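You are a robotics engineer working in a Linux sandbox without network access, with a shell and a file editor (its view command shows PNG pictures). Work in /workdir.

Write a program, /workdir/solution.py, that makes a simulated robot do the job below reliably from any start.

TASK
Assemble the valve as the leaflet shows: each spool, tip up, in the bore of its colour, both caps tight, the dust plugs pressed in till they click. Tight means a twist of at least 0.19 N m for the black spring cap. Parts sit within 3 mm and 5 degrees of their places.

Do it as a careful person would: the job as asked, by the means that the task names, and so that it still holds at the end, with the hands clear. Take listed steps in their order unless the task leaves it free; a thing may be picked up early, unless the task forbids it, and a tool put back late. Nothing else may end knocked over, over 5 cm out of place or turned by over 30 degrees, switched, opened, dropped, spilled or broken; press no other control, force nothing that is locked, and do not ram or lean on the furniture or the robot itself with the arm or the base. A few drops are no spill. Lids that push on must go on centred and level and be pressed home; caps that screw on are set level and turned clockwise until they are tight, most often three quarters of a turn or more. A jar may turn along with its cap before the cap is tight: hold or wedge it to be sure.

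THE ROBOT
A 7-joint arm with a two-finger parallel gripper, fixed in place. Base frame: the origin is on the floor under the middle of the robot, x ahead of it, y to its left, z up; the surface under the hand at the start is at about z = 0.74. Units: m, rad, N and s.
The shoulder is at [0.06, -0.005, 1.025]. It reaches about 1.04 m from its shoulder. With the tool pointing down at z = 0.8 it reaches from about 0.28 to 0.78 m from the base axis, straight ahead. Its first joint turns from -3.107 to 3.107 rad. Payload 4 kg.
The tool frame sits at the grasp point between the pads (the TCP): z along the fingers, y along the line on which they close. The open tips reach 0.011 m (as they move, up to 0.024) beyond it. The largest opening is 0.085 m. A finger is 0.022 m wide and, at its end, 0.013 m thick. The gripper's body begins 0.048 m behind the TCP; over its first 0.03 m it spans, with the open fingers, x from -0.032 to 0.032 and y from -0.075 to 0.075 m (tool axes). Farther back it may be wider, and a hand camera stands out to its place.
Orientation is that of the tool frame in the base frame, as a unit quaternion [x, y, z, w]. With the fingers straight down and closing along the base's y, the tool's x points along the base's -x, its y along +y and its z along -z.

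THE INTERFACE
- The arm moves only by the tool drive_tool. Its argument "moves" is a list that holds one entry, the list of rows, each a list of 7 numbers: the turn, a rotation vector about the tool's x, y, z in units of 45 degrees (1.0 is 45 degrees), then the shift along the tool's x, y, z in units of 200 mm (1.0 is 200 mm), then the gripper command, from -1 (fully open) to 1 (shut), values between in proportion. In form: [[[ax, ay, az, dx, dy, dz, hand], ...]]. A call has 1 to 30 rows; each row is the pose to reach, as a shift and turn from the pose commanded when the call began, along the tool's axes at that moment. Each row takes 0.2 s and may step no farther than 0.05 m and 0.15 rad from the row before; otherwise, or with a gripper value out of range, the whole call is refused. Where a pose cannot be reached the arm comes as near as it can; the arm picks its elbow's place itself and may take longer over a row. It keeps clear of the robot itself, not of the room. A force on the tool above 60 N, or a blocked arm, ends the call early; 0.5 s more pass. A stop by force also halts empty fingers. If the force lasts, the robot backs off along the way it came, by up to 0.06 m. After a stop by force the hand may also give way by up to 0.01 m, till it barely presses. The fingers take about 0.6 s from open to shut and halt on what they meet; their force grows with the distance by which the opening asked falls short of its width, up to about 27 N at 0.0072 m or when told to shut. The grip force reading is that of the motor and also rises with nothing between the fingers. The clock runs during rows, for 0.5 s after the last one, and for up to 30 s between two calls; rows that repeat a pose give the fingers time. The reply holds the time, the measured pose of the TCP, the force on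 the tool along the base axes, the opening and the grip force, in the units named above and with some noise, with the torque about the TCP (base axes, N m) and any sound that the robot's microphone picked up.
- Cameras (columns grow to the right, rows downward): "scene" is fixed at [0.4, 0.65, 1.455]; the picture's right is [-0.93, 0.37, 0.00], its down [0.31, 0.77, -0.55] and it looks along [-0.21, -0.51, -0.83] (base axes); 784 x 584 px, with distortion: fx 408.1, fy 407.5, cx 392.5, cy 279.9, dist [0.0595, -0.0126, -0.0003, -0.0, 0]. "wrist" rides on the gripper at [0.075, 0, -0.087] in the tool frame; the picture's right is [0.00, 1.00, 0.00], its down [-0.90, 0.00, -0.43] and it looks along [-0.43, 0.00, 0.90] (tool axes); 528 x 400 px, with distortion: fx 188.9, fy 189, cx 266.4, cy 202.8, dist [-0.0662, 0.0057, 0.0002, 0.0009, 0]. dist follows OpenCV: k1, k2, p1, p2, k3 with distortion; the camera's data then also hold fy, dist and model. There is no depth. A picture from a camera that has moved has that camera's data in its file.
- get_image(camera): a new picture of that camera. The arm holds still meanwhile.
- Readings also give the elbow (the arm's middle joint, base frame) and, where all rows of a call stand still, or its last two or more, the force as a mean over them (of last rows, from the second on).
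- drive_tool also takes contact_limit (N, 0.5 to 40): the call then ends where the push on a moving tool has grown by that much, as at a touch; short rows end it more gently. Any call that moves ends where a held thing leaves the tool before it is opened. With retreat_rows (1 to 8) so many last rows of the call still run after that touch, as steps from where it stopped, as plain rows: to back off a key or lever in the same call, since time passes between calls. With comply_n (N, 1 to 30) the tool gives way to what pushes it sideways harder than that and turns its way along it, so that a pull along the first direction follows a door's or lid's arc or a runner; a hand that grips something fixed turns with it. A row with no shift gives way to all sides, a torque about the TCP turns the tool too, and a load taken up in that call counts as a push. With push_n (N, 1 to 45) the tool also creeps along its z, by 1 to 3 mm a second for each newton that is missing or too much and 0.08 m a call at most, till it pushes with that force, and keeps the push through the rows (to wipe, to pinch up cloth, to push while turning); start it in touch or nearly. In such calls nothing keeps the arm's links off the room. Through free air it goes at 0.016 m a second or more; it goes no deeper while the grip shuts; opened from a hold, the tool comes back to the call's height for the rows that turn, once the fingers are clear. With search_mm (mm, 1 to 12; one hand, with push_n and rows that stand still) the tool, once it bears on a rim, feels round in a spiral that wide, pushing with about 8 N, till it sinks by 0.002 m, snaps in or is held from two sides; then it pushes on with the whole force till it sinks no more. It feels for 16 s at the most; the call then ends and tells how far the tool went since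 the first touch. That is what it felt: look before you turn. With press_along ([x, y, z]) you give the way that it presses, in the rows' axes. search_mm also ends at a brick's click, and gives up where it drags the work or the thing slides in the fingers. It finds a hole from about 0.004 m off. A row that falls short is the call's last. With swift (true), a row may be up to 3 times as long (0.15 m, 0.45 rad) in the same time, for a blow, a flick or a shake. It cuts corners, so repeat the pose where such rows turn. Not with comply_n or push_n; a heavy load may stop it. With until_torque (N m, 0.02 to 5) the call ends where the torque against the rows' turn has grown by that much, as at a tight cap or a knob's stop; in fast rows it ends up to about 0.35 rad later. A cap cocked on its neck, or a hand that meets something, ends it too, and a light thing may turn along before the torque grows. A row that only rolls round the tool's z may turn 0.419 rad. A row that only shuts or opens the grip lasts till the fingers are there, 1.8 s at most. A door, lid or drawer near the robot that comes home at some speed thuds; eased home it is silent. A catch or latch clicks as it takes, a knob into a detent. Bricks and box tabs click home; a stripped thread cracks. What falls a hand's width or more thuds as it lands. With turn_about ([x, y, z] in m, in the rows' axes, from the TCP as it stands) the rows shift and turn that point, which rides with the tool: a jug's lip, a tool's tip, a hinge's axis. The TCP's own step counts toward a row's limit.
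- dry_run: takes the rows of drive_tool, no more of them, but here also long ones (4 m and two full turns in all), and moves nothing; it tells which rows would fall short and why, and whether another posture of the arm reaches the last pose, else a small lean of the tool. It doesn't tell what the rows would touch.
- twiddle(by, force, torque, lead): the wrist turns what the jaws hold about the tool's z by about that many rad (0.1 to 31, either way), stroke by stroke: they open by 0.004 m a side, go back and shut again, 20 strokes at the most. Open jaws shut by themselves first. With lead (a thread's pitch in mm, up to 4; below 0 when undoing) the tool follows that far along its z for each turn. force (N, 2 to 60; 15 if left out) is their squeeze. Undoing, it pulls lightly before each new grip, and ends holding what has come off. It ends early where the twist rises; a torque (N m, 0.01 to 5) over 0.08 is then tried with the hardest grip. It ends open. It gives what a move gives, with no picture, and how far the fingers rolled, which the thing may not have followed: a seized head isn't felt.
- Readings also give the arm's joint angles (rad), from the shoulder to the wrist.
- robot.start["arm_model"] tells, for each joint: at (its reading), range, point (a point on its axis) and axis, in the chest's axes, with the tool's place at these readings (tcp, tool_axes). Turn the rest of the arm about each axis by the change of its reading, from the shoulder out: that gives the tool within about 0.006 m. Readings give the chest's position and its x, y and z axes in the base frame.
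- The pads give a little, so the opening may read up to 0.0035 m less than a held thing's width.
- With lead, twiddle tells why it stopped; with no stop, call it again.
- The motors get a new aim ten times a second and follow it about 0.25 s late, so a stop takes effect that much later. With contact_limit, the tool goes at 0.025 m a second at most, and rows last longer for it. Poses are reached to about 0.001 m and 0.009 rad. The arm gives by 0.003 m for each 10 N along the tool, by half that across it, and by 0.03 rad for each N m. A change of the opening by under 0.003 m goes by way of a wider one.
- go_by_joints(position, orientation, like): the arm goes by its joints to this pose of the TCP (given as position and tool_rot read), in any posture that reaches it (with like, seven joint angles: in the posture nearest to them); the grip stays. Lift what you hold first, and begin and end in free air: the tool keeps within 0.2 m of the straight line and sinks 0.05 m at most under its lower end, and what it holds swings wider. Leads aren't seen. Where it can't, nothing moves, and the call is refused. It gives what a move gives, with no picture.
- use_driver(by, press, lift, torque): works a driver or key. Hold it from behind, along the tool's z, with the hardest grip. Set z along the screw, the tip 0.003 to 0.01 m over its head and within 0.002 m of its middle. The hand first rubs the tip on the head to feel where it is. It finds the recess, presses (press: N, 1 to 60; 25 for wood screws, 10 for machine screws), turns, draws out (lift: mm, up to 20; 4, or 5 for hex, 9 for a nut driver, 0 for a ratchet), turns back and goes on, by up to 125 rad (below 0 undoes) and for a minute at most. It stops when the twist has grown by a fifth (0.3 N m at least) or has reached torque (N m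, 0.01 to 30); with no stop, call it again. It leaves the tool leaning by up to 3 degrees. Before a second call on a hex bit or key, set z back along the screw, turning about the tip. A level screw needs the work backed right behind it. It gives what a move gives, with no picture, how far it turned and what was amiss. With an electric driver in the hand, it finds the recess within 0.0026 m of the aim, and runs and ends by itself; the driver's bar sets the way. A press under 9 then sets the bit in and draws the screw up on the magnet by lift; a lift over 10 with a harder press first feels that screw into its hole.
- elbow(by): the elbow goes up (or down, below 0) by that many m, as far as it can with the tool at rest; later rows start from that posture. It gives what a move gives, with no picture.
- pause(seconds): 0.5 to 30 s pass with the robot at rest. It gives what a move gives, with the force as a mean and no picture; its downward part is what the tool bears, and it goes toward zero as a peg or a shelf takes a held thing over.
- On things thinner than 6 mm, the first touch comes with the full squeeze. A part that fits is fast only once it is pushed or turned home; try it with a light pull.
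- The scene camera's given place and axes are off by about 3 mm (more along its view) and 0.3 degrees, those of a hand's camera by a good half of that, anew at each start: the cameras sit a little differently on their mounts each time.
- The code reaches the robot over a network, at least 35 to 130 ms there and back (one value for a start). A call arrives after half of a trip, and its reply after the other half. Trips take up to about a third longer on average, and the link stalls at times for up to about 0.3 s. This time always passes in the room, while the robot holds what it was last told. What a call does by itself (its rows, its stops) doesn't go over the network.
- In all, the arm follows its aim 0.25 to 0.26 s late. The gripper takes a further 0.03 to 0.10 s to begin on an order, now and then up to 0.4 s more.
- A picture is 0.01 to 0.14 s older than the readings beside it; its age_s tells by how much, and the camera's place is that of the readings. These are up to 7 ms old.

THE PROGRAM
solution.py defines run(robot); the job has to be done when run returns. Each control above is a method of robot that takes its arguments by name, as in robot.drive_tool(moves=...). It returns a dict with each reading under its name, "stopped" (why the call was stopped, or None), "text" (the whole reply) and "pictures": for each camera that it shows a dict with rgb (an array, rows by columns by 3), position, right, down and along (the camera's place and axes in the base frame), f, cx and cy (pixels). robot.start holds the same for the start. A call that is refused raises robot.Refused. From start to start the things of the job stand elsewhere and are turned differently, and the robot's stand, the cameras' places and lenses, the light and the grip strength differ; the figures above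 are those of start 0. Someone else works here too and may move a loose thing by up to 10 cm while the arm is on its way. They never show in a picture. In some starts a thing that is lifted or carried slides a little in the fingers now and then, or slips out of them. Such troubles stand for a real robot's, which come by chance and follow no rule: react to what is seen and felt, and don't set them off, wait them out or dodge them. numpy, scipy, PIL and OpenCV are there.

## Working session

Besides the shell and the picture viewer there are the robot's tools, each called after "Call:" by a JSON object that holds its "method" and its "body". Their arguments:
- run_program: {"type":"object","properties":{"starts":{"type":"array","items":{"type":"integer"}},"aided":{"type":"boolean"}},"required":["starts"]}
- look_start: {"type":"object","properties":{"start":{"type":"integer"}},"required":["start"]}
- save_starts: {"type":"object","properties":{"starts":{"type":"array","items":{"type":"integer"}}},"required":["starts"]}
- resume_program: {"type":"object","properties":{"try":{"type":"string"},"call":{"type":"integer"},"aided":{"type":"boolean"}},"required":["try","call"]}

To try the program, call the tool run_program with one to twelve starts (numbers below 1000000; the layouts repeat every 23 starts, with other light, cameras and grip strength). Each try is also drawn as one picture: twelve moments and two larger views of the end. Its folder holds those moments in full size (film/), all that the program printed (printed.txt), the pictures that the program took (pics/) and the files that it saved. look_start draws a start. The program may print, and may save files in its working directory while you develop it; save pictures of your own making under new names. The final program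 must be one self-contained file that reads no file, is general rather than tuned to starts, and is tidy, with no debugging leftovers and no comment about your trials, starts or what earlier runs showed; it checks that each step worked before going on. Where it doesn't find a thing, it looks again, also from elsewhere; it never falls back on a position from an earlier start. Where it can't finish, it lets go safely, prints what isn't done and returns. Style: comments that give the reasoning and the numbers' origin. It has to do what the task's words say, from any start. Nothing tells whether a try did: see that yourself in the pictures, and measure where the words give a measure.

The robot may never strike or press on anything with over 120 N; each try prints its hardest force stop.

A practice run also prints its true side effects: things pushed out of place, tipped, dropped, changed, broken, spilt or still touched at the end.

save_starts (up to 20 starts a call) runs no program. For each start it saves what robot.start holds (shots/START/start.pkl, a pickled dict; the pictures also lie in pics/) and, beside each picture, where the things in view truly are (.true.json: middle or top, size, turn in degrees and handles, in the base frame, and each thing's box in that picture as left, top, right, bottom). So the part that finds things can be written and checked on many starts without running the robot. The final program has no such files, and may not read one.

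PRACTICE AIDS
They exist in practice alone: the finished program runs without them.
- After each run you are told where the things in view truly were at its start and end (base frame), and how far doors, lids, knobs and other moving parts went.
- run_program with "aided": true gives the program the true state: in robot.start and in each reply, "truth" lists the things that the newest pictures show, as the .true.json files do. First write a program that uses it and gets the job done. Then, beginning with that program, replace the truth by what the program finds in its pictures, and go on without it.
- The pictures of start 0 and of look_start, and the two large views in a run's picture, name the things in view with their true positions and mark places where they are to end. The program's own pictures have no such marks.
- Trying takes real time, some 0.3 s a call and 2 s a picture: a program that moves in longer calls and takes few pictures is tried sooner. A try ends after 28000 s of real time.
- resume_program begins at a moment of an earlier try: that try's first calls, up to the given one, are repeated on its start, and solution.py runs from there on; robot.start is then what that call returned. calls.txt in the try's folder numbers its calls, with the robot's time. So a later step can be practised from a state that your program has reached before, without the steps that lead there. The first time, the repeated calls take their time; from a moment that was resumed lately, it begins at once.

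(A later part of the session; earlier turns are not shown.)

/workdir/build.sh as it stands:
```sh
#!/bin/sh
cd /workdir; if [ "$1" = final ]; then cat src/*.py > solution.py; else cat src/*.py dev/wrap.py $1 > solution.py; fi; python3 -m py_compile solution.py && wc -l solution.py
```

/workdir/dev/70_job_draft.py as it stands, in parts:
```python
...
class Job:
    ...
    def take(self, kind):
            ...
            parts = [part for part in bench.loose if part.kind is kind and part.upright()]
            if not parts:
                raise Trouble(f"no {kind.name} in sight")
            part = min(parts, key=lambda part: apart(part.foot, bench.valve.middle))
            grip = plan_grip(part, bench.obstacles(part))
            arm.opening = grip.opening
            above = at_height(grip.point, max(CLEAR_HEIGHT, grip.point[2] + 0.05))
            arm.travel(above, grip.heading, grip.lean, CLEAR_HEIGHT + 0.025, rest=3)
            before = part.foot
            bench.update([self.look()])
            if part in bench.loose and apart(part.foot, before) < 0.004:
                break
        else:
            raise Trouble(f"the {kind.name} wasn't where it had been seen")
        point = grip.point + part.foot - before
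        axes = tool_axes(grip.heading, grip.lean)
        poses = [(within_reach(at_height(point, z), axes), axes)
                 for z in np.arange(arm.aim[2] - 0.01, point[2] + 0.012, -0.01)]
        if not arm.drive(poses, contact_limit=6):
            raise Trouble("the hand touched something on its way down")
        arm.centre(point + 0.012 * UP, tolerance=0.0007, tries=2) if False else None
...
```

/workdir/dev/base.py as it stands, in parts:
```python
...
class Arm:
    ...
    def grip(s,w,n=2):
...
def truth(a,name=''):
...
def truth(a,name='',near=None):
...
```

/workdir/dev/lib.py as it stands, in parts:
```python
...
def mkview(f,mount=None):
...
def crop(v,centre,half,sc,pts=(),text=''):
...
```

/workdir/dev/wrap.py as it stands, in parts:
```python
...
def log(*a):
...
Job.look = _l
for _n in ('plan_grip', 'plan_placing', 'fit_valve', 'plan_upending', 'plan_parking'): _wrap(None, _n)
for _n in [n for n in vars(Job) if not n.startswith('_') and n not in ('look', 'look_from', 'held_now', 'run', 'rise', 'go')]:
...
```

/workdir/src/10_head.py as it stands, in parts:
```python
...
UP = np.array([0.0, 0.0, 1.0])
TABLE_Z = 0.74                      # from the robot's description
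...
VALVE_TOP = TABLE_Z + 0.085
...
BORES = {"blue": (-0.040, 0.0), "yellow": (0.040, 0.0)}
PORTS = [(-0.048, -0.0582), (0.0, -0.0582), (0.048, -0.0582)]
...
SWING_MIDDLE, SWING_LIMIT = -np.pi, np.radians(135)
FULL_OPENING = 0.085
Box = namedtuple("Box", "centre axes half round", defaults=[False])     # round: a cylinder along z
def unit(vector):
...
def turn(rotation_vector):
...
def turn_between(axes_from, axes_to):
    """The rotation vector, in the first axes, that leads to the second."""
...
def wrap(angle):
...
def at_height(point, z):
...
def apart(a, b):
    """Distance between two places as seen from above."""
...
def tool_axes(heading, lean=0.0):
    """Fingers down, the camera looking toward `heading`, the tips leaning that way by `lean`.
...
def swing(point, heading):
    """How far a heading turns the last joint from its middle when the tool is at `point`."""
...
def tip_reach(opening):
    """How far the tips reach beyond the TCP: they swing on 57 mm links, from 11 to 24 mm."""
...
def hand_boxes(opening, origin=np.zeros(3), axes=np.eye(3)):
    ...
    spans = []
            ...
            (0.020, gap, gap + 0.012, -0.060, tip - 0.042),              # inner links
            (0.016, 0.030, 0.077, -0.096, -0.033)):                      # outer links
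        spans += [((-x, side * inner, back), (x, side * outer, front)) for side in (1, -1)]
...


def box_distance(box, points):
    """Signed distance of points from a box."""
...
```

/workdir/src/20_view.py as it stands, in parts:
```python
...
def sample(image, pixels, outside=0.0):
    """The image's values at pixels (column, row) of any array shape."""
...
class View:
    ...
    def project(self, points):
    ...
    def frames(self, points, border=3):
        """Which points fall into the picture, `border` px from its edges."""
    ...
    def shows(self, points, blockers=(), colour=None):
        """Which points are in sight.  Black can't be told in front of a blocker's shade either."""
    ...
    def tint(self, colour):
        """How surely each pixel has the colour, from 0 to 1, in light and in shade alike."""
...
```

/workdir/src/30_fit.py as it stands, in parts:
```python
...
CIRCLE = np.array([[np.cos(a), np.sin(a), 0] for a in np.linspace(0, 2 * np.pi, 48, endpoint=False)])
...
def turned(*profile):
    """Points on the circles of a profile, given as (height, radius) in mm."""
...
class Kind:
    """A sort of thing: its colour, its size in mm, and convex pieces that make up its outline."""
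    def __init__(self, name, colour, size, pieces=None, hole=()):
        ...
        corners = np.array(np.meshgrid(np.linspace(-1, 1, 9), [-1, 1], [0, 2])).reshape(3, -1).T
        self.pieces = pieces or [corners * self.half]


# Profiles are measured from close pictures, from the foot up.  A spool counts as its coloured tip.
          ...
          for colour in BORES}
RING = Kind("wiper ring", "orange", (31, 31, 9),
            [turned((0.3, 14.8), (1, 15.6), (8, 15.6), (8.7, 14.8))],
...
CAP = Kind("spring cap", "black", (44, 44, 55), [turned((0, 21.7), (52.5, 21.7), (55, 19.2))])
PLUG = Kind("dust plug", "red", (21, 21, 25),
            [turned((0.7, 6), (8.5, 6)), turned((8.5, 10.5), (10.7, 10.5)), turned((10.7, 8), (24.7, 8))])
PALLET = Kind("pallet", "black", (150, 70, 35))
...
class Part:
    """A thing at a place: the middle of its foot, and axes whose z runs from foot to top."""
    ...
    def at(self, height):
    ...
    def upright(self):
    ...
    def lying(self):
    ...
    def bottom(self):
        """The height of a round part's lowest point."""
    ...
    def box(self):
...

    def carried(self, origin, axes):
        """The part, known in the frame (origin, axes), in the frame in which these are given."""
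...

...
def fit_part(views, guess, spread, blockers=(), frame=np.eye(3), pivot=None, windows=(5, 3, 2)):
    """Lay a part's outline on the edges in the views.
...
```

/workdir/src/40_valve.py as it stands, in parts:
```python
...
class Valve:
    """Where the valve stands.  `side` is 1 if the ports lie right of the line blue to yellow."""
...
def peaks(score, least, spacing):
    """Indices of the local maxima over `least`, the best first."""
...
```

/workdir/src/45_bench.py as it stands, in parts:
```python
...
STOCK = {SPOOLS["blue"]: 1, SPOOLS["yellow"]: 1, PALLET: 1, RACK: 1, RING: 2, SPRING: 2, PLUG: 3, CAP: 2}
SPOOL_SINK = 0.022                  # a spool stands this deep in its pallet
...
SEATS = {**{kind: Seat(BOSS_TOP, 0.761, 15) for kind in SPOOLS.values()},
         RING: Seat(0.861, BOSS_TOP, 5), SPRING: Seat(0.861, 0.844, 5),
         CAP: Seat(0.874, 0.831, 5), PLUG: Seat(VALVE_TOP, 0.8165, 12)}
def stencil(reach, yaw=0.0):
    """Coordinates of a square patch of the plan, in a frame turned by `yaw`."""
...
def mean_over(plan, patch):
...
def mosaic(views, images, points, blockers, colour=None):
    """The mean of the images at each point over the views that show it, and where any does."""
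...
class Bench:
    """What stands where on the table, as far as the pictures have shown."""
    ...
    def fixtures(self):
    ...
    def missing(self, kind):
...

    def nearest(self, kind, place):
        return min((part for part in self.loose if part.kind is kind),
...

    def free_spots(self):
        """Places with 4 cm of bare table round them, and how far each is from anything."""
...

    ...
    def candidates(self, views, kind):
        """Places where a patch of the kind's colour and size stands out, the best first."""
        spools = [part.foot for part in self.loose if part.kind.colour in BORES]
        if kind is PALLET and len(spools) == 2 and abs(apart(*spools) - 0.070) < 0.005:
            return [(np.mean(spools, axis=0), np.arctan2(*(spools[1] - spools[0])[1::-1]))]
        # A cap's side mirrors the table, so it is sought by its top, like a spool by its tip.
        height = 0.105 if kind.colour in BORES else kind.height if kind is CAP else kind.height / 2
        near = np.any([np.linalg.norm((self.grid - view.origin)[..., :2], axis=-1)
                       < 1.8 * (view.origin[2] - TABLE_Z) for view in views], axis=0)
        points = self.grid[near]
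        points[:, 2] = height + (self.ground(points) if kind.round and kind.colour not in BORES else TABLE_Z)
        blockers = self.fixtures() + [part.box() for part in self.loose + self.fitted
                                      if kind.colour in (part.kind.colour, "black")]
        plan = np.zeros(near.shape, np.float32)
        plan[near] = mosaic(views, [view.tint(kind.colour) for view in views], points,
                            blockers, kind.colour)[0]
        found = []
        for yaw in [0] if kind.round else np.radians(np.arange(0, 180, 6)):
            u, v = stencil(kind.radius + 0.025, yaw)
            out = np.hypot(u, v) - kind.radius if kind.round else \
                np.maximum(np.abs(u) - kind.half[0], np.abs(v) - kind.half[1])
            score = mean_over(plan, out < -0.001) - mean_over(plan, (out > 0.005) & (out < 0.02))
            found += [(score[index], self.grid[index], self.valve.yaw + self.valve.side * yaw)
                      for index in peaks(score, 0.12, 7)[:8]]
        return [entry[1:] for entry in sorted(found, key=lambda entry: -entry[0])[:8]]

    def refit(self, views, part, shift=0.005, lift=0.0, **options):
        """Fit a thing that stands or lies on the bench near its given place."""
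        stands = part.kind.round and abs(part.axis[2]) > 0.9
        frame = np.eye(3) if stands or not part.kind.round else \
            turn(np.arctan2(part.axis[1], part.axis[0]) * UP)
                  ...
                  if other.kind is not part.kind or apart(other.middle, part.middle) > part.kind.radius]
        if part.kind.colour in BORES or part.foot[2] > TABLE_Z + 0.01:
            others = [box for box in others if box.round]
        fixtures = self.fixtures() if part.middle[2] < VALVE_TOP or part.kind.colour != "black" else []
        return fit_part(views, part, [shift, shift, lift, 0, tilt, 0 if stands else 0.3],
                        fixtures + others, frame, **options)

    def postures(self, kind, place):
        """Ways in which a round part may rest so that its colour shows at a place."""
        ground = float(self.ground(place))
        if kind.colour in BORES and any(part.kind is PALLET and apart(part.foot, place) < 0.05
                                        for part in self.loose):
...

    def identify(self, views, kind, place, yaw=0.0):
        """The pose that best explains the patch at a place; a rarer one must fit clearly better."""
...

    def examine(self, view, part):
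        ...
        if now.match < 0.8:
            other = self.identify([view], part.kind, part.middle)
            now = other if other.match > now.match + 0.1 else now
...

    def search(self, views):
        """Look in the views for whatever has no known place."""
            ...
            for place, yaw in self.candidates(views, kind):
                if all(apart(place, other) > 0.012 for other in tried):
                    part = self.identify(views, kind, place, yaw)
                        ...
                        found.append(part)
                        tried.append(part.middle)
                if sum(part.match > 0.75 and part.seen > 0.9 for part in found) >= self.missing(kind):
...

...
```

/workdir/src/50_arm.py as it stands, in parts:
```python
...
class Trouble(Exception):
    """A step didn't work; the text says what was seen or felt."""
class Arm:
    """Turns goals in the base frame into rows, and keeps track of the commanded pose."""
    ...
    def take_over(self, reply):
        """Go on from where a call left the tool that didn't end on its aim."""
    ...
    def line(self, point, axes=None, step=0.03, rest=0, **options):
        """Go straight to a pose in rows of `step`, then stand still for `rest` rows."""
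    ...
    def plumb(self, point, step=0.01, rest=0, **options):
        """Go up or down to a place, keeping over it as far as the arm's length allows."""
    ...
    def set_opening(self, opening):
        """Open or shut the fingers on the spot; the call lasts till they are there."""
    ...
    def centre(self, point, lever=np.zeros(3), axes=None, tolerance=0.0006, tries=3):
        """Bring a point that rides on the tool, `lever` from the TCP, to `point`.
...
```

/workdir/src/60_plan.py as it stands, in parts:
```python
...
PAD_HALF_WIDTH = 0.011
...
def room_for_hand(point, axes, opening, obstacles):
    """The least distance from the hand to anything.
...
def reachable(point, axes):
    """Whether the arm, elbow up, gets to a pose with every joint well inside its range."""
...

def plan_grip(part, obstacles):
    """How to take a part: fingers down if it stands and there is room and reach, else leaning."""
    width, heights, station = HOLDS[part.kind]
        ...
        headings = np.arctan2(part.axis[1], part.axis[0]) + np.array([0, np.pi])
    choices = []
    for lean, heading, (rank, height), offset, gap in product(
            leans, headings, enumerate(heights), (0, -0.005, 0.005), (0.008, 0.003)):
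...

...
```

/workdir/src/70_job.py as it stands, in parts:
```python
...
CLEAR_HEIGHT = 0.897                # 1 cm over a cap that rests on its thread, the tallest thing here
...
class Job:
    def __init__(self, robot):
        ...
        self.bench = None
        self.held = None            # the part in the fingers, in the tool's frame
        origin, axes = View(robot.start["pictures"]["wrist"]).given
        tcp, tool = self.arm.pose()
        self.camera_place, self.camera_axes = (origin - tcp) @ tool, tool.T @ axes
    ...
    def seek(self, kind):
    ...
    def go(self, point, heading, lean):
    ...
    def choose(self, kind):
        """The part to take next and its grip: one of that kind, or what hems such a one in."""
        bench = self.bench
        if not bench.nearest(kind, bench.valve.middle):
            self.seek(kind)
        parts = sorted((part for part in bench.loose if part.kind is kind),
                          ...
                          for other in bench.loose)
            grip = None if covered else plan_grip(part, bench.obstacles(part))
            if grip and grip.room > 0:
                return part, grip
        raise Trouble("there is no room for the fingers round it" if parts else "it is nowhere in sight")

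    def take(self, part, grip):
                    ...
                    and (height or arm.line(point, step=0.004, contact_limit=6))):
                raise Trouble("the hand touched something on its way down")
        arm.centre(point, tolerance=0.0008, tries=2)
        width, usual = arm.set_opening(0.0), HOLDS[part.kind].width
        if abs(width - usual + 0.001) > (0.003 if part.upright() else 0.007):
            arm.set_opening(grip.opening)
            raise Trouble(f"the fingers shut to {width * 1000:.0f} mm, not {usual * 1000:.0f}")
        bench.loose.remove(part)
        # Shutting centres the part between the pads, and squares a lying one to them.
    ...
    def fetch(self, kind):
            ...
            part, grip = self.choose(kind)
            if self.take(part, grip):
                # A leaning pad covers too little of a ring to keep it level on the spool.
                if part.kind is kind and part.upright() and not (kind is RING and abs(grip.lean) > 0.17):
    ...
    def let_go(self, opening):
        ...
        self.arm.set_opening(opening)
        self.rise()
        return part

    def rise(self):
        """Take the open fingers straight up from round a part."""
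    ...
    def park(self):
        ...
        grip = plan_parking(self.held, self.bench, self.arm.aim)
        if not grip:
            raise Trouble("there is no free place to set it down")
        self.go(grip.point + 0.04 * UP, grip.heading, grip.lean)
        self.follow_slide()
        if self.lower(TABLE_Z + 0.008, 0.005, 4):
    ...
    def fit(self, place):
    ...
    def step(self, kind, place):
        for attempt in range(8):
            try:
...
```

```bash
cd /workdir
grep -c SLID runs/015_start*/log.txt; grep -h "SLID\|!!\|real" runs/015_start*/log.txt | head -60; grep -n "!!" runs/015_start0/log.txt | head -3; tail -n +1 runs/015_start0/log.txt | awk '$1>380' | grep -v "^ *[0-9.]* *d[0-9]" | cut -c1-170 | head -70
```

```text
runs/015_start0/log.txt:0
runs/015_start1/log.txt:0
runs/015_start10/log.txt:0
runs/015_start11/log.txt:1
runs/015_start2/log.txt:0
runs/015_start3/log.txt:0
runs/015_start4/log.txt:1
runs/015_start5/log.txt:0
runs/015_start7/log.txt:1
runs/015_start9/log.txt:0
 294.0 !! fit Trouble('it slipped out of the fingers')
 456.4 !! choose Trouble('there is no room for the fingers round it')
 456.4 !! fetch Trouble('there is no room for the fingers round it')
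 473.6 !! choose Trouble('there is no room for the fingers round it')
 473.6 !! fetch Trouble('there is no room for the fingers round it')
 489.2 !! choose Trouble('there is no room for the fingers round it')
 489.2 !! fetch Trouble('there is no room for the fingers round it')
 504.8 !! choose Trouble('there is no room for the fingers round it')
 504.8 !! fetch Trouble('there is no room for the fingers round it')
 520.5 !! choose Trouble('there is no room for the fingers round it')
 520.5 !! fetch Trouble('there is no room for the fingers round it')
 536.1 !! choose Trouble('there is no room for the fingers round it')
 536.1 !! fetch Trouble('there is no room for the fingers round it')
 552.2 !! choose Trouble('there is no room for the fingers round it')
 552.2 !! fetch Trouble('there is no room for the fingers round it')
 568.2 !! choose Trouble('there is no room for the fingers round it')
 568.2 !! fetch Trouble('there is no room for the fingers round it')
 568.2 !! step Trouble("the spring cap couldn't be fitted")
 568.2 real 513 cpu 36
 694.4 real 589 cpu 26
 703.5 real 601 cpu 31
 668.4    SLID [ 0.33 -0.    0.29]
 713.7 real 584 cpu 32
 662.1 real 577 cpu 27
 700.2 real 583 cpu 28
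 223.9    SLID [0.   0.   0.62]
 659.7 real 544 cpu 26
 704.1 real 621 cpu 27
 283.3    SLID [ 0.7  -0.07 17.06]
 772.9 real 664 cpu 30
 748.6 real 643 cpu 34
362: 294.0 !! fit Trouble('it slipped out of the fingers')
442: 456.4 !! choose Trouble('there is no room for the fingers round it')
443: 456.4 !! fetch Trouble('there is no room for the fingers round it')
 425.9 twiddle {'by': 22.84955592153876, 'force': 25, 'torque': 0.3, 'lead': 2} | the twist at the wrist rose to the torque asked for | fingers rolled: 2.496 | strokes: 3
 456.4 >> step  spring cap (0.0400,0.0000)
 456.4 >> fetch  spring cap
 456.4 >> choose  spring cap
 456.4    plan_grip -> <grip [464.43 497.28 772.64] sw74 lean41.0 op50 room-5.4>
 456.4 !! choose Trouble('there is no room for the fingers round it')
 456.4 !! fetch Trouble('there is no room for the fingers round it')
 456.4 >> regroup  spring cap
 459.6 >> seek  spring cap
 466.0    pic 40
 469.8    pic 41
 473.6    pic 42
 473.6 >> fetch  spring cap
 473.6 >> choose  spring cap
 473.6    plan_grip -> <grip [464.34 497.39 772.53] sw74 lean41.0 op50 room-5.4>
 473.6 !! choose Trouble('there is no room for the fingers round it')
 473.6 !! fetch Trouble('there is no room for the fingers round it')
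 473.6 >> regroup  spring cap
 477.0 >> seek  spring cap
 481.6    pic 43
 485.4    pic 44
 489.2    pic 45
 489.2 >> fetch  spring cap
 489.2 >> choose  spring cap
 489.2    plan_grip -> <grip [464.16 497.19 772.49] sw74 lean41.0 op50 room-5.6>
 489.2 !! choose Trouble('there is no room for the fingers round it')
 489.2 !! fetch Trouble('there is no room for the fingers round it')
 489.2 >> regroup  spring cap
 492.6 >> seek  spring cap
 497.2    pic 46
 501.0    pic 47
 504.8    pic 48
 504.8 >> fetch  spring cap
 504.8 >> choose  spring cap
 504.8    plan_grip -> <grip [464.42 497.22 772.69] sw74 lean41.0 op50 room-5.5>
 504.8 !! choose Trouble('there is no room for the fingers round it')
 504.8 !! fetch Trouble('there is no room for the fingers round it')
 504.8 >> regroup  spring cap
 508.2 >> seek  spring cap
 512.8    pic 49
 516.6    pic 50
 520.5    pic 51
 520.5 >> fetch  spring cap
 520.5 >> choose  spring cap
 520.5    plan_grip -> <grip [464.32 497.37 772.55] sw74 lean41.0 op50 room-5.4>
 520.5 !! choose Trouble('there is no room for the fingers round it')
 520.5 !! fetch Trouble('there is no room for the fingers round it')
 520.5 >> regroup  spring cap
 523.9 >> seek  spring cap
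 528.4    pic 52
 532.2    pic 53
 536.1    pic 54
 536.1 >> fetch  spring cap
 536.1 >> choose  spring cap
 536.1    plan_grip -> <grip [464.29 497.04 772.63] sw74 lean41.0 op50 room-5.8>
 536.1 !! choose Trouble('there is no room for the fingers round it')
 536.1 !! fetch Trouble('there is no room for the fingers round it')
 536.1 >> regroup  spring cap
 539.9 >> seek  spring cap
 544.5    pic 55
 548.4    pic 56
 552.2    pic 57
 552.2 >> fetch  spring cap
 552.2 >> choose  spring cap
 552.2    plan_grip -> <grip [464.37 497.29 772.63] sw74 lean41.0 op50 room-5.4>
 552.2 !! choose Trouble('there is no room for the fingers round it')
 552.2 !! fetch Trouble('there is no room for the fingers round it')
 552.2 >> regroup  spring cap
 555.9 >> seek  spring cap
 560.5    pic 58
```

View /workdir/runs/015_start0/film.png

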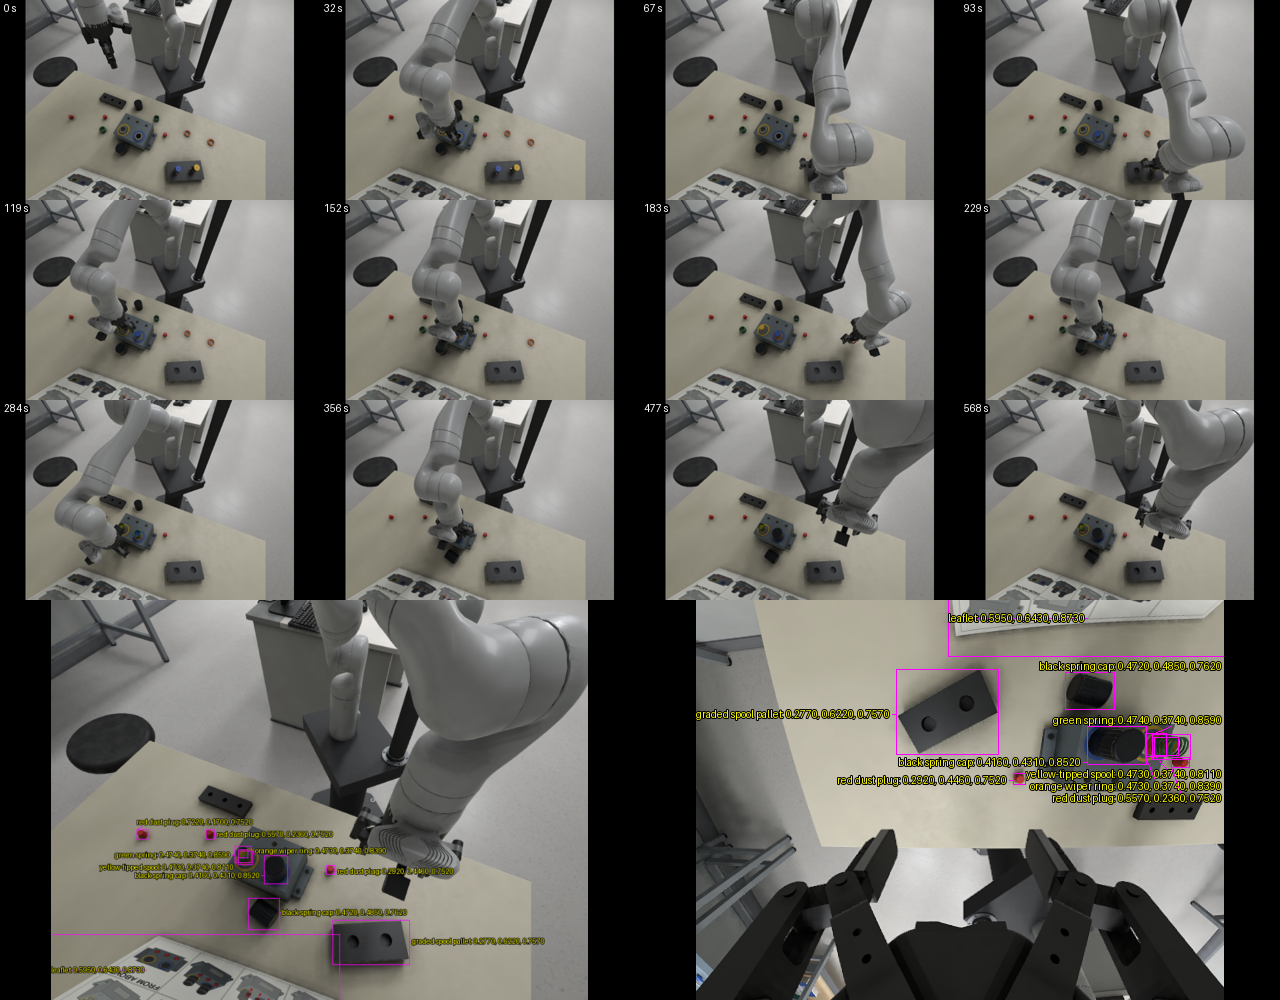

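```bash
cd /workdir && grep -h twiddle runs/015_start*/log.txt | sed -E "s/\{.*\}//" | cut -c1-200 | head -8; awk '$1>283 && $1<300' runs/015_start0/log.txt | cut -c1-190; cat > dev/fallen.py <<'E'
# usage: fallen.py out run start pics...  crops round every tilted loose thing
exec(open('dev/lib.py').read())
ims=[]
for a in sys.argv[2:]:
  r,s,ns=a.split(':')
  for n in ns.split(','):
    v=mkview(f'runs/{int(r):03d}_start{s}/{int(n):03d}.pkl')
    T=v.truth['things'] if isinstance(v.truth,dict) else v.truth
    for t in T:
      if t['tilt']>20 and t['name'][:3]!='lea' and v.frames(np.array(t['centre'])):
        d=np.linalg.norm(v.origin-t['centre']); h=int(max(t['size'])*189/d*.9+6) if 'size' in t else 30
        im=crop(v,v.project(np.array(t['centre'])),h,266/(2*h),text=f"{s}:{n} {t['tilt']} y{t['yaw']}"); ims.append(cv2.resize((255*(im/255)**.6).astype(np.uint8),(266,266)))
ims+=[ims[0]*0]*(-len(ims)%6)
cv2.imwrite(sys.argv[1],np.vstack([np.hstack(ims[i:i+6]) for i in range(0,len(ims),6)]))
print(t if 0 else [t for t in T if t['tilt']>20][:1])
E
python3 dev/fallen.py /tmp/a.png 15:0:30,31,32,33,34,35,36,37,38,39,40,41,42
```

```text
 360.1 twiddle  | None | fingers rolled: 15.882 | strokes: 6 [0.4167, 0.4306, 0.8746]
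 425.9 twiddle  | the twist at the wrist rose to the torque asked for | fingers rolled: 2.496 | strokes: 3 [0.4162, 0.431, 0.8741]
 342.6 twiddle  | None | fingers rolled: 15.533 | strokes: 6 [0.3104, 0.6074, 0.8748]
 407.2 twiddle  | the twist at the wrist rose to the torque asked for | fingers rolled: 3.159 | strokes: 4 [0.3101, 0.6069, 0.8743]
 488.0 twiddle  | None | fingers rolled: 15.533 | strokes: 6 [0.3671, 0.5512, 0.8748]
 552.9 twiddle  | the twist at the wrist rose to the torque asked for | fingers rolled: 3.159 | strokes: 4 [0.3669, 0.5509, 0.8746]
 340.9 twiddle  | None | fingers rolled: 16.057 | strokes: 6 [0.4871, 0.2893, 0.8754]
 406.5 twiddle  | the twist at the wrist rose to the torque asked for | fingers rolled: 2.496 | strokes: 3 [0.4871, 0.2895, 0.875]
 283.6      d2  z0.8334 err[ 0.05 -0.1   0.22] F[-0.9 -0.3 -0.2] w0.0609  
 285.5      d4 {'contact_limit': 6} z0.7995 err[-0.85  0.2  -0.68] F[ 0.2 -0.5  0.1] w0.0603  
 286.8      d4 {'contact_limit': 6} z0.7866 err[-1.15  0.3  -1.58] F[ 0.2 -0.2  0.4] w0.0603  
 287.8      d2  z0.7871 err[-1.25  0.4  -1.08] F[0.18 0.01 0.24] w0.0603  
 288.8      d2  z0.7883 err[ 0.15 -0.1   0.12] F[-0.4 -0.4  0.1] w0.0608  
 290.2      d1  z0.7878 err[ 0.05 -0.3  -0.38] F[ 0.03 -0.14  0.16] w0.0437  
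 292.0      d6  z0.8189 err[0.05 0.6  0.72] F[ 0.   0.1 -1.3] w0.0437  
 292.0    take -> True
 292.0 >> fit  (-0.0400,0.0000)
 292.0    plan_placing -> <grip [417.35 430.85 878.8 ] sw0 lean2.5 op54 room12.5>
 294.0 !! fit Trouble('it slipped out of the fingers')
 294.0 >> regroup  spring cap
 295.4      d4  z0.9752 err[ 1.3 -1.9 -0.7] F[ 0.7  0.2 -0.1] w0.0  
 296.6      d3  z0.9806 err[ 1.6 -2.1 -0.3] F[-0.16 -0.14 -0.11] w0.0  
 296.6 >> seek  spring cap
[{'name': 'black spring cap', 'centre': [0.472, 0.485, 0.762], 'size': [0.044, 0.044, 0.055], 'yaw': -145.0, 'tilt': 90, 'foot_top_z': [0.735, 0.789]}]
```

View /tmp/a.png

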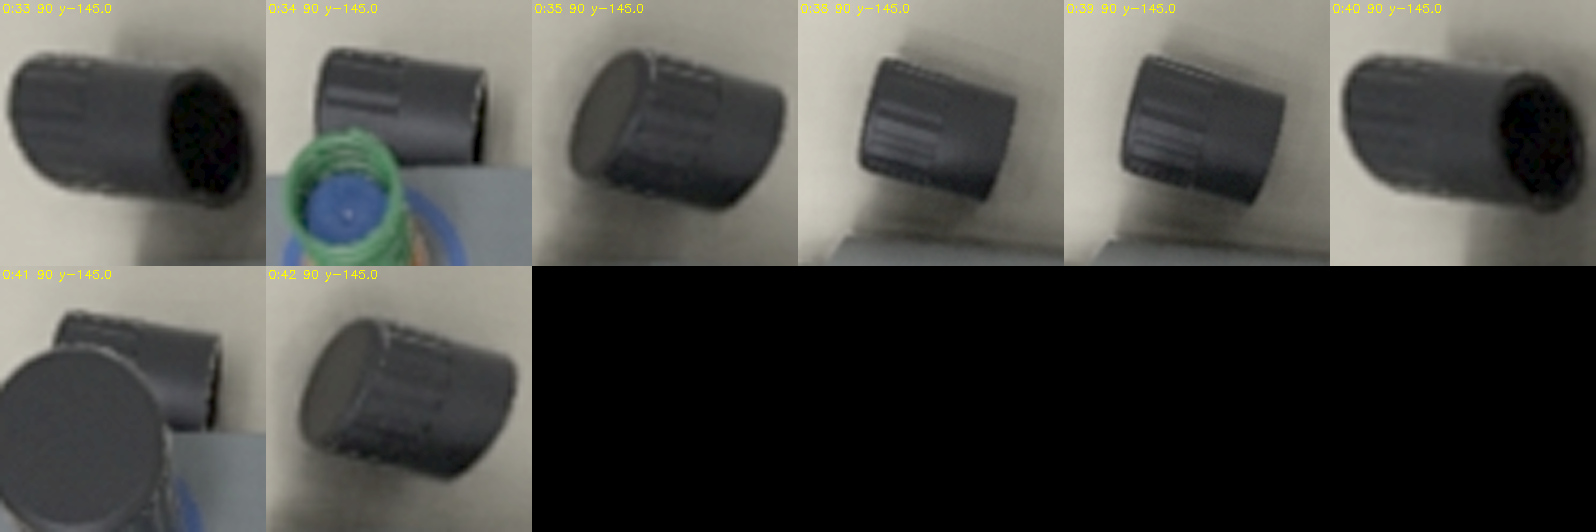

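```bash
cd /workdir && cat > dev/ed.py <<'E'
def sub(f,a,b,n=1):
    s=open(f).read(); assert s.count(a)>=1,(f,a); open(f,'w').write(s.replace(a,b,n))
def cut(f,a,b,new):
    s=open(f).read(); i=s.index(a); j=s.index(b,i) if b else len(s); open(f,'w').write(s[:i]+new+s[j:])
H,V,F,VA,B,A,P,J,W=['src/10_head.py','src/20_view.py','src/30_fit.py','src/40_valve.py','src/45_bench.py','src/50_arm.py','src/60_plan.py','src/70_job.py','dev/wrap.py']
E
python3 - <<'E'
exec(open('dev/ed.py').read())
sub(H,"(0.016, 0.030, 0.077, -0.096, -0.033)):                      # outer links","(0.016, 0.030, 0.064 + 0.3 * gap, -0.096, -0.033)):          # outer links")
sub(F,'''RING = Kind("wiper ring"''','''SPOOL_LANDS = Kind("spool body", None, (22, 22, 100),
                   [turned((low, 11), (high, 11)) for low, high in ((0, 12), (30, 46), (54, 91))])
RING = Kind("wiper ring"''')
sub(F,'''    def carried(self, origin, axes):''','''    def flipped(self):
        other = Part(self.kind, self.at(self.kind.height), self.axes * [1, -1, -1])
        other.match, other.seen = self.match, self.seen
        return other

    def carried(self, origin, axes):''')
open(F,'a').write('''def fit_lying_spool(views, guess, spread, blockers, frame, **options):
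    """The tip tells where a lying spool is; the faint edges of its bright body, which way it points."""
    tip = fit_part(views, guess, spread, blockers, frame, guess.at(0.095), **options)
    if tip.match < 0.3:
        return tip
    body = max((fit_part(views, Part(SPOOL_LANDS, tip.at(0.095) - 0.095 * axes[:, 2], axes),
                         [0.0003, 0.0003, 0, 0, 0, 0.05], blockers, frame, tip.at(0.095), windows=(3, 2))
                for axes in (turn(yaw * UP) @ tip.axes for yaw in (0, -0.07, 0.07, -0.14, 0.14))),
               key=lambda fit: fit.match)
    spool = Part(guess.kind, body.foot, body.axes)
    spool.match, spool.seen = (tip.match + body.match) / 2, tip.seen
    return spool


def right_way_round(views, cap, blockers):
    """A cap's outline is alike from both ends, but its mouth is pitch black and its top dark grey."""
    votes = 0
    for view, (end, sense) in product(views, ((cap.foot, -1), (cap.at(CAP.height), 1))):
        spots = end + 0.010 * CIRCLE @ cap.axes.T
        if sense * cap.axis @ unit(view.origin - end) > 0.3 and view.shows(spots, blockers).all():
            votes += sense * np.sign(np.median(sample(view.hsv[..., 2], view.project(spots))) - 0.1)
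    return cap if votes >= 0 else cap.flipped()


''')
cut(B,'''        return fit_part(views, part, [shift, shift, lift''','    def postures','''        fit = fit_lying_spool if part.kind.colour in BORES and not stands else fit_part
        part = fit(views, part, [shift, shift, lift, 0, tilt, 0 if stands else 0.3],
                   fixtures + others, frame, **options)
        return right_way_round(views, part, fixtures + others) if part.kind is CAP else part

''')
cut(B,'''        ground = float(self.ground(place))
        if kind.colour in BORES and any''','    def identify','''        ground, spool = float(self.ground(place)), kind.colour in BORES
        if not spool or place[2] > ground + 0.05 or ground == VALVE_TOP:
            if spool and any(part.kind is PALLET and apart(part.foot, place) < 0.05 for part in self.loose):
                yield Part(kind, at_height(place, TABLE_Z + PALLET.height - SPOOL_SINK))
            yield Part(kind, at_height(place, ground))
        for seat in PORTS if kind is PLUG else BORES.values():
            if apart(self.valve.place(*seat, 0), place) < 0.025:
                yield Part(kind, self.valve.place(*seat, SEATS[kind].home))
        if kind is RING or spool and place[2] > ground + 0.05:
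            return
        if spool or kind is PLUG:
            yield Part(kind, at_height(place, ground)).flipped()
        for azimuth in np.radians(np.arange(0, 360 if spool or kind is PLUG else 180, 30)):
            # A lying plug rests on its flange and its head.
            axes = turn(azimuth * UP) @ turn([0, np.radians(95 if kind is PLUG else 90), 0])
            yield Part(kind, at_height(place, ground + kind.radius) - axes[:, 2] * kind.coloured, axes)

''')
sub(F,'''        self.pieces = pieces or [corners * self.half]
''','''        self.pieces = pieces or [corners * self.half]
        self.coloured = np.concatenate(self.pieces)[:, 2].mean()        # the height of its colour's middle
''')
s=open(F).read(); s=s.replace('guess.at(0.095)','guess.at(reach)').replace('tip.at(0.095) - 0.095 *','tip.at(reach) - reach *').replace('tip.at(0.095)','tip.at(reach)').replace('''    tip = fit_part(views, guess, spread, blockers, frame''','''    reach = guess.kind.coloured
    tip = fit_part(views, guess, spread, blockers, frame'''); open(F,'w').write(s)
cut(B,'''        # A cap's side mirrors''','    def refit','''        near = np.any([np.linalg.norm((self.grid - view.origin)[..., :2], axis=-1)
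                       < 1.8 * (view.origin[2] - TABLE_Z) for view in views], axis=0)
        ground = self.ground(self.grid) if kind.round else np.full(near.shape, TABLE_Z)
        # A cap's side mirrors the table, so it is sought by its top.  A spool's tip is high or low.
        levels = [np.full(near.shape, TABLE_Z + 0.105), ground + kind.radius] if kind.colour in BORES \\
            else [ground + (kind.height if kind is CAP else kind.height / 2)]
        blockers = self.fixtures() + [part.box() for part in self.loose + self.fitted
                                      if kind.colour in (part.kind.colour, "black")]
        found = []
        for level in levels:
            points, plan = self.grid + level[..., None] * UP, np.zeros(near.shape, np.float32)
            plan[near] = mosaic(views, [view.tint(kind.colour) for view in views], points[near],
                                blockers, kind.colour)[0]
            for yaw in [0] if kind.round else np.radians(np.arange(0, 180, 6)):
                u, v = stencil(kind.radius + 0.025, yaw)
                out = np.hypot(u, v) - kind.radius if kind.round else \\
                    np.maximum(np.abs(u) - kind.half[0], np.abs(v) - kind.half[1])
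                score = mean_over(plan, out < -0.001) - mean_over(plan, (out > 0.005) & (out < 0.02))
                found += [(score[index], points[index], self.valve.yaw + self.valve.side * yaw)
                          for index in peaks(score, 0.12, 7)[:8]]
        return [entry[1:] for entry in sorted(found, key=lambda entry: -entry[0])[:8]]

''')
sub(B,'''                if all(apart(place, other) > 0.012 for other in tried):''','''                if all(apart(place, other) > 0.012 or abs(place[2] - other[2]) > 0.04 for other in tried):''')
sub(B,'''                        tried.append(part.middle)''','''                        tried.append(part.at(kind.coloured))''')
sub(B,'''other = self.identify([view], part.kind, part.middle)''','''other = self.identify([view], part.kind, part.at(part.kind.coloured))''')
sub(B,'''spools = [part.foot for part in self.loose if part.kind.colour in BORES]''','''spools = [part.foot for part in self.loose if part.kind.colour in BORES and part.upright()]''')
sub(B,'''        if part.kind.colour in BORES or part.foot[2] > TABLE_Z + 0.01:''','''        if stands and part.foot[2] > TABLE_Z + 0.01:''')

sub(P,'''def plan_grip(part, obstacles):
    """How to take a part: fingers down if it stands and there is room and reach, else leaning."""''','''def plan_grip(part, obstacles, failed):
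    """How to take a part: fingers down if it stands and there is room and reach, else leaning.

    A heading with which the fingers have `failed` twice at this place isn't tried again.
    """''')
sub(P,'''    choices = []
    for lean, heading, (rank''','''    failed = [grip.heading for grip in failed if apart(grip.point, base) < 0.025]
    headings = [heading for heading in headings if np.sum(np.abs(np.sin(heading - np.array(failed))) < 0.4) < 2]
    choices = []
    for lean, heading, (rank''')
open(P,'a').write('''def plan_sweep(part, bench):
    """Where to set the shut fingers, and how to move them, to push a hemmed-in part toward free table."""
    obstacles, spots = bench.obstacles(part), bench.free_spots()[0]
    skin = part.foot + np.concatenate([part.kind.radius * CIRCLE[::4] + height * UP for height in
                                       np.linspace(0, part.kind.height, 6)]) @ part.axes.T
    lengths = np.arange(0.0, 0.17, 0.02)
    best, least = None, np.inf
    for way in CIRCLE[::2]:
        rooms = [min(box_distance(box, skin + length * way).min() for box in obstacles) for length in lengths]
        free = lengths[np.minimum.accumulate(rooms) > min(rooms[0], 0) - 0.002]
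        # The shut tips are 13 mm thick from their middle, and come down 6 mm behind the part.
        back = next(back for back in np.arange(0.02, 0.1, 0.002)
                    if box_distance(part.box(), part.middle - back * way) > 0.019)
        for lean, quarter in product((0, -0.25, 0.25, -0.5, 0.5), range(4)):
            heading = np.arctan2(way[1], way[0]) + quarter * np.pi / 2
            axes = tool_axes(heading, lean)
            point = at_height(part.middle - back * way, part.bottom() + 0.003 + PAD_HALF_WIDTH * abs(lean)) \\
                - tip_reach(0.0) * axes[:, 2]
            for length in free:
                place = point + (length + 0.006 * (length > 0)) * way
                if abs(swing(place, heading)) > SWING_LIMIT or not reachable(place, axes) or \\
                        room_for_hand(place, axes, 0.0, obstacles + [part.box()] * int(length == 0)) < 0.002:
                    break
                cost = min(apart(spot, part.middle + length * way) for spot in spots) \\
                    + 0.2 * length + 0.02 * abs(lean)
                if length and cost < least:
                    best, least = (point, heading, lean, place), cost
    return best


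''')
sub(J,'''plan_grip(part, bench.obstacles(part))''','''plan_grip(part, bench.obstacles(part), self.failed)''')
sub(J,'''        self.held = None            # the part in the fingers, in the tool's frame
''','''        self.held = None            # the part in the fingers, in the tool's frame
        self.failed = []            # grips that didn't work
''')
sub(J,'''        """The part to take next and its grip: one of that kind, or what hems such a one in."""''','''        """The part to take next and its grip, if any: one of that kind, or what hems such a one in."""''')
sub(J,'''        raise Trouble("there is no room for the fingers round it" if parts else "it is nowhere in sight")
''','''        if not parts:
            raise Trouble("it is nowhere in sight")
        return parts[0], None

    def sweep(self, part):
        """Push a part that has no room round it out into the open, slowly, so that it doesn't roll on."""
        arm, plan = self.arm, plan_sweep(part, self.bench)
        if not plan:
            raise Trouble("there is no room for the fingers round it")
        start, heading, lean, end = plan
        arm.opening = 0.0
        self.go(at_height(start, max(CLEAR_HEIGHT, start[2] + 0.05)), heading, lean)
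        arm.centre(arm.aim, tolerance=0.001, tries=1)
        if arm.plumb(start, contact_limit=6):
            arm.line(end, step=0.004, rest=3, contact_limit=8)
            arm.line(arm.aim + 0.004 * unit(start - end))
        self.rise()
        self.bench.loose.remove(part)
''')
sub(J,'''                raise Trouble("the hand touched something on its way down")
        arm.centre(point, tolerance=0.0008''','''                self.failed.append(grip)
                raise Trouble("the hand touched something on its way down")
        arm.centre(point, tolerance=0.0008''')
sub(J,'''            arm.set_opening(grip.opening)
            raise Trouble(f"the fingers shut''','''            arm.set_opening(grip.opening)
            self.failed.append(grip)
            raise Trouble(f"the fingers shut''')
sub(J,'''            if self.take(part, grip):
''','''            if not grip:
                self.sweep(part)
            elif self.take(part, grip):
''')
sub(J,'''        if not bench.nearest(kind, bench.valve.middle):
''','''        if bench.missing(kind) > 0:
''')
cut(B,'    def nearest(self','    def free_spots','')
sub(J,'''        self.rise()
        self.seek(kind)

    def step''','''        self.rise()
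        self.seek(kind)

    def step''')
sub(W,"'plan_upending'","'plan_sweep'")
E
cat > dev/x2.py <<'E'

# ---- practice: let parts fall on the way to the valve
import random
_rng = random.Random()
_X = {'armed': False, 'done': set()}
_fit0 = Job.fit
def _fitx(self, place):
    if not _X['done']: _rng.seed(int(abs(self.bench.valve.middle[0]) * 1e7))
    key = (self.held.kind.name, place)
    _X['armed'] = key not in _X['done'] and _rng.random() < DROP.get(self.held.kind.colour, 0); _X['done'].add(key)
    return _fit0(self, place)
Job.fit = _fitx
DROP = {'blue': .6, 'yellow': .6, 'orange': .35, 'green': .45, 'black': .6, 'red': .35}
_drive0 = Arm.drive
def _drivex(self, poses, **k):
    if not _X['armed']: return _drive0(self, poses, **k)
    _X['armed'] = False
    poses = poses[:30]; n = _rng.randrange(max(1, len(poses) - 5))
    cmd = [1.0] * n + [1 - 2 * (self.gripped + .012) / FULL_OPENING] * 4
    rows = [[*(turn_between(self.aim_axes, a) / (np.pi / 4)).tolist(), *(self.aim_axes.T @ (p - self.aim) / 0.2).tolist(), c] for (p, a), c in zip(poses, cmd)]
    self.take_over(self.robot.drive_tool(moves=[rows])); self.gripped = None
    log('DROP', n, len(poses), self.aim * 1e3)
    raise Trouble('DROP')
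Arm.drive = _drivex
_step0 = Job.step
def _stepx(self, kind, place):
    try: _step0(self, kind, place)
    except Trouble as e:
        print('FAILED', e); log('FAILED', kind.name)
        self.bench.fitted.append(Part(kind, self.bench.valve.place(*place, SEATS[kind].home)))
        for p in self.bench.loose[::-1]:
            if self.bench.missing(kind) < 0 and p.kind is kind: self.bench.loose.remove(p)
Job.step = _stepx
def print(*a):
    if 'DROP' not in str(a): log('PRINT', *a)
    if 'FAILED' in str(a) or 'Trace' in str(a) or 'line' in str(a): import builtins; builtins.print(*a)
E
sed -i 's/for attempt in range(8)/for attempt in range(6)/' src/70_job.py
./build.sh dev/x2.py; cat > dev/t17.py <<'E'
# offline search on given pictures: t17.py run:start:pics kindname
exec(open('dev/lib.py').read())
KINDS={k.name:k for k in STOCK}
def things(v): return v.truth['things'] if isinstance(v.truth,dict) else v.truth
def bench_of(v):
    D=v.d; b=Bench(Valve(*D['valve'])); b.leaflet=[Box(*x) for x in D['leaflet']]
    b.loose=[Part(KINDS[a],f,c) for a,f,c in D['loose']]; b.fitted=[Part(KINDS[a],f,c) for a,f,c in D['fitted']]; return b
def fp(p): return f"{p.kind.name} mid{p.middle*1e3} tilt{np.degrees(np.arccos(p.axis[2].clip(-1,1))):.0f} az{np.degrees(np.arctan2(p.axis[1],p.axis[0])):.0f} m{p.match:.2f} s{p.seen:.2f}"
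if __name__=='__main__':
  for a in sys.argv[1:]:
    r,s,ns,kn=a.split(':'); V=[mkview(f'runs/{int(r):03d}_start{s}/{int(n):03d}.pkl') for n in ns.split(',')]; b=bench_of(V[-1])
    kind=[k for k in STOCK if kn in k.name][0]; b.loose=[p for p in b.loose if p.kind is not kind]; t=time.time()
    print(a,'truth',[(t['centre'],t['tilt'],t['yaw']) for t in things(V[-1]) if kind.colour in t['name'] and 'rack' not in t['name']])
    for place,yaw in b.candidates(V,kind)[:4]: print('  cand',place*1e3,fp(b.identify(V,kind,place,yaw)),'%.1fs'%(time.time()-t))
    if kind is CAP:
        b.search(V); b.bare=np.ones(b.grid.shape[:2],bool); p=[p for p in b.loose if p.kind is CAP and p.lying()]
        if p: t=time.time(); print(plan_sweep(p[0],b),time.time()-t)
E
python3 dev/t17.py 13:0:13:yellow 13:0:14:yellow 13:0:17,13:yellow 13:0:13,14,20:yellow 15:0:40,41,42:cap 15:0:42:cap
```

```text
1601 solution.py
13:0:13:yellow truth [([0.408, 0.602, 0.751], 90, 111.0)]
  cand [451.78 616.68 751.  ] yellow spool mid[494.9  630.88 747.7 ] tilt86 az-164 m0.81 s1.00 1.3s
  cand [473.02 561.54 845.  ] yellow spool mid[465.8  563.76 790.  ] tilt0 az123 m0.23 s1.00 1.3s
  cand [494.3  391.84 845.  ] yellow spool mid[462.93 364.71 838.83] tilt94 az42 m0.34 s1.00 1.8s
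  cand [462.5  360.01 836.  ] yellow spool mid[490.11 395.54 827.01] tilt79 az-128 m0.51 s0.83 2.5s
13:0:14:yellow truth [([0.405, 0.61, 0.751], 90, 111.0)]
  cand [447.53 625.17 751.  ] yellow spool mid[488.88 644.66 748.86] tilt87 az-155 m0.84 s1.00 1.2s
  cand [477.26 553.05 845.  ] yellow spool mid[467.18 556.3  790.  ] tilt0 az144 m0.24 s1.00 1.3s
  cand [470.98 355.77 836.  ] yellow spool mid[481.1  404.33 833.65] tilt87 az-97 m0.36 s0.85 2.2s
  cand [466.74 364.25 845.  ] yellow spool mid[497.46 396.05 834.73] tilt88 az-138 m0.36 s0.86 3.0s
13:0:17,13:yellow truth [([0.408, 0.602, 0.751], 90, 111.0)]
  cand [451.78 620.93 751.  ] yellow spool mid[494.14 633.83 753.35] tilt93 az-162 m0.55 s2.00 1.7s
  cand [473.02 561.54 845.  ] yellow spool mid[464.48 566.53 790.  ] tilt0 az111 m0.13 s1.74 1.8s
  cand [458.25 364.25 836.  ] yellow spool mid[495.81 382.98 821.83] tilt72 az-159 m0.38 s1.63 2.7s
  cand [492.18 393.96 845.  ] yellow spool mid[506.86 402.43 924.61] tilt0 az31 m0.84 s1.00 3.1s
13:0:13,14,20:yellow truth [([0.405, 0.61, 0.751], 90, 111.0)]
  cand [451.78 620.93 751.  ] yellow spool mid[490.58 641.15 752.76] tilt92 az-161 m0.62 s2.14 2.1s
  cand [475.14 559.42 845.  ] yellow spool mid[481.79 561.42 790.  ] tilt0 az21 m0.15 s2.00 2.2s
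  cand [490.07 362.14 836.  ] yellow spool mid[483.61 362.23 875.  ] tilt180 az-134 m0.77 s0.55 5.4s
  cand [492.19 364.26 845.  ] yellow spool mid[484.96 363.22 875.  ] tilt180 az-114 m0.65 s0.56 9.3s
15:0:40,41,42:cap truth [([0.472, 0.485, 0.762], 90, -145.0), ([0.416, 0.431, 0.852], 0, 167.0)]
  cand [ 587.88 -100.23  795.  ] spring cap mid[ 590.02 -107.76  789.12] tilt0 az-155 m0.26 s0.70 0.8s
  cand [337.48 111.81 795.  ] spring cap mid[348.02 113.48 767.5 ] tilt0 az-108 m0.19 s1.85 1.4s
  cand [780.91 -81.06 795.  ] spring cap mid[782.58 -82.56 767.5 ] tilt0 az19 m0.00 s1.00 1.5s
  cand [ 721.53 -140.48  795.  ] spring cap mid[ 726.24 -180.69  767.5 ] tilt0 az-161 m0.16 s1.00 1.7s
15:0:42:cap truth [([0.472, 0.485, 0.762], 90, -145.0), ([0.416, 0.431, 0.852], 0, 167.0)]
  cand [159.22 289.94 795.  ] spring cap mid[162.37 298.05 767.5 ] tilt0 az-167 m0.23 s0.75 0.3s
  cand [447.64 506.42 795.  ] spring cap mid[452.99 491.46 762.  ] tilt88 az-165 m0.24 s1.00 0.5s
  cand [464.62 480.97 795.  ] spring cap mid[472.73 485.39 762.  ] tilt88 az126 m0.76 s1.00 0.7s
  cand [154.95 362.06 795.  ] spring cap mid[149.67 348.36 767.5 ] tilt0 az161 m0.23 s1.00 0.9s
(array([0.51, 0.46, 0.77]), np.float64(3.9269908169872414), 0.25, array([0.45, 0.52, 0.77])) 4.495000123977661
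```

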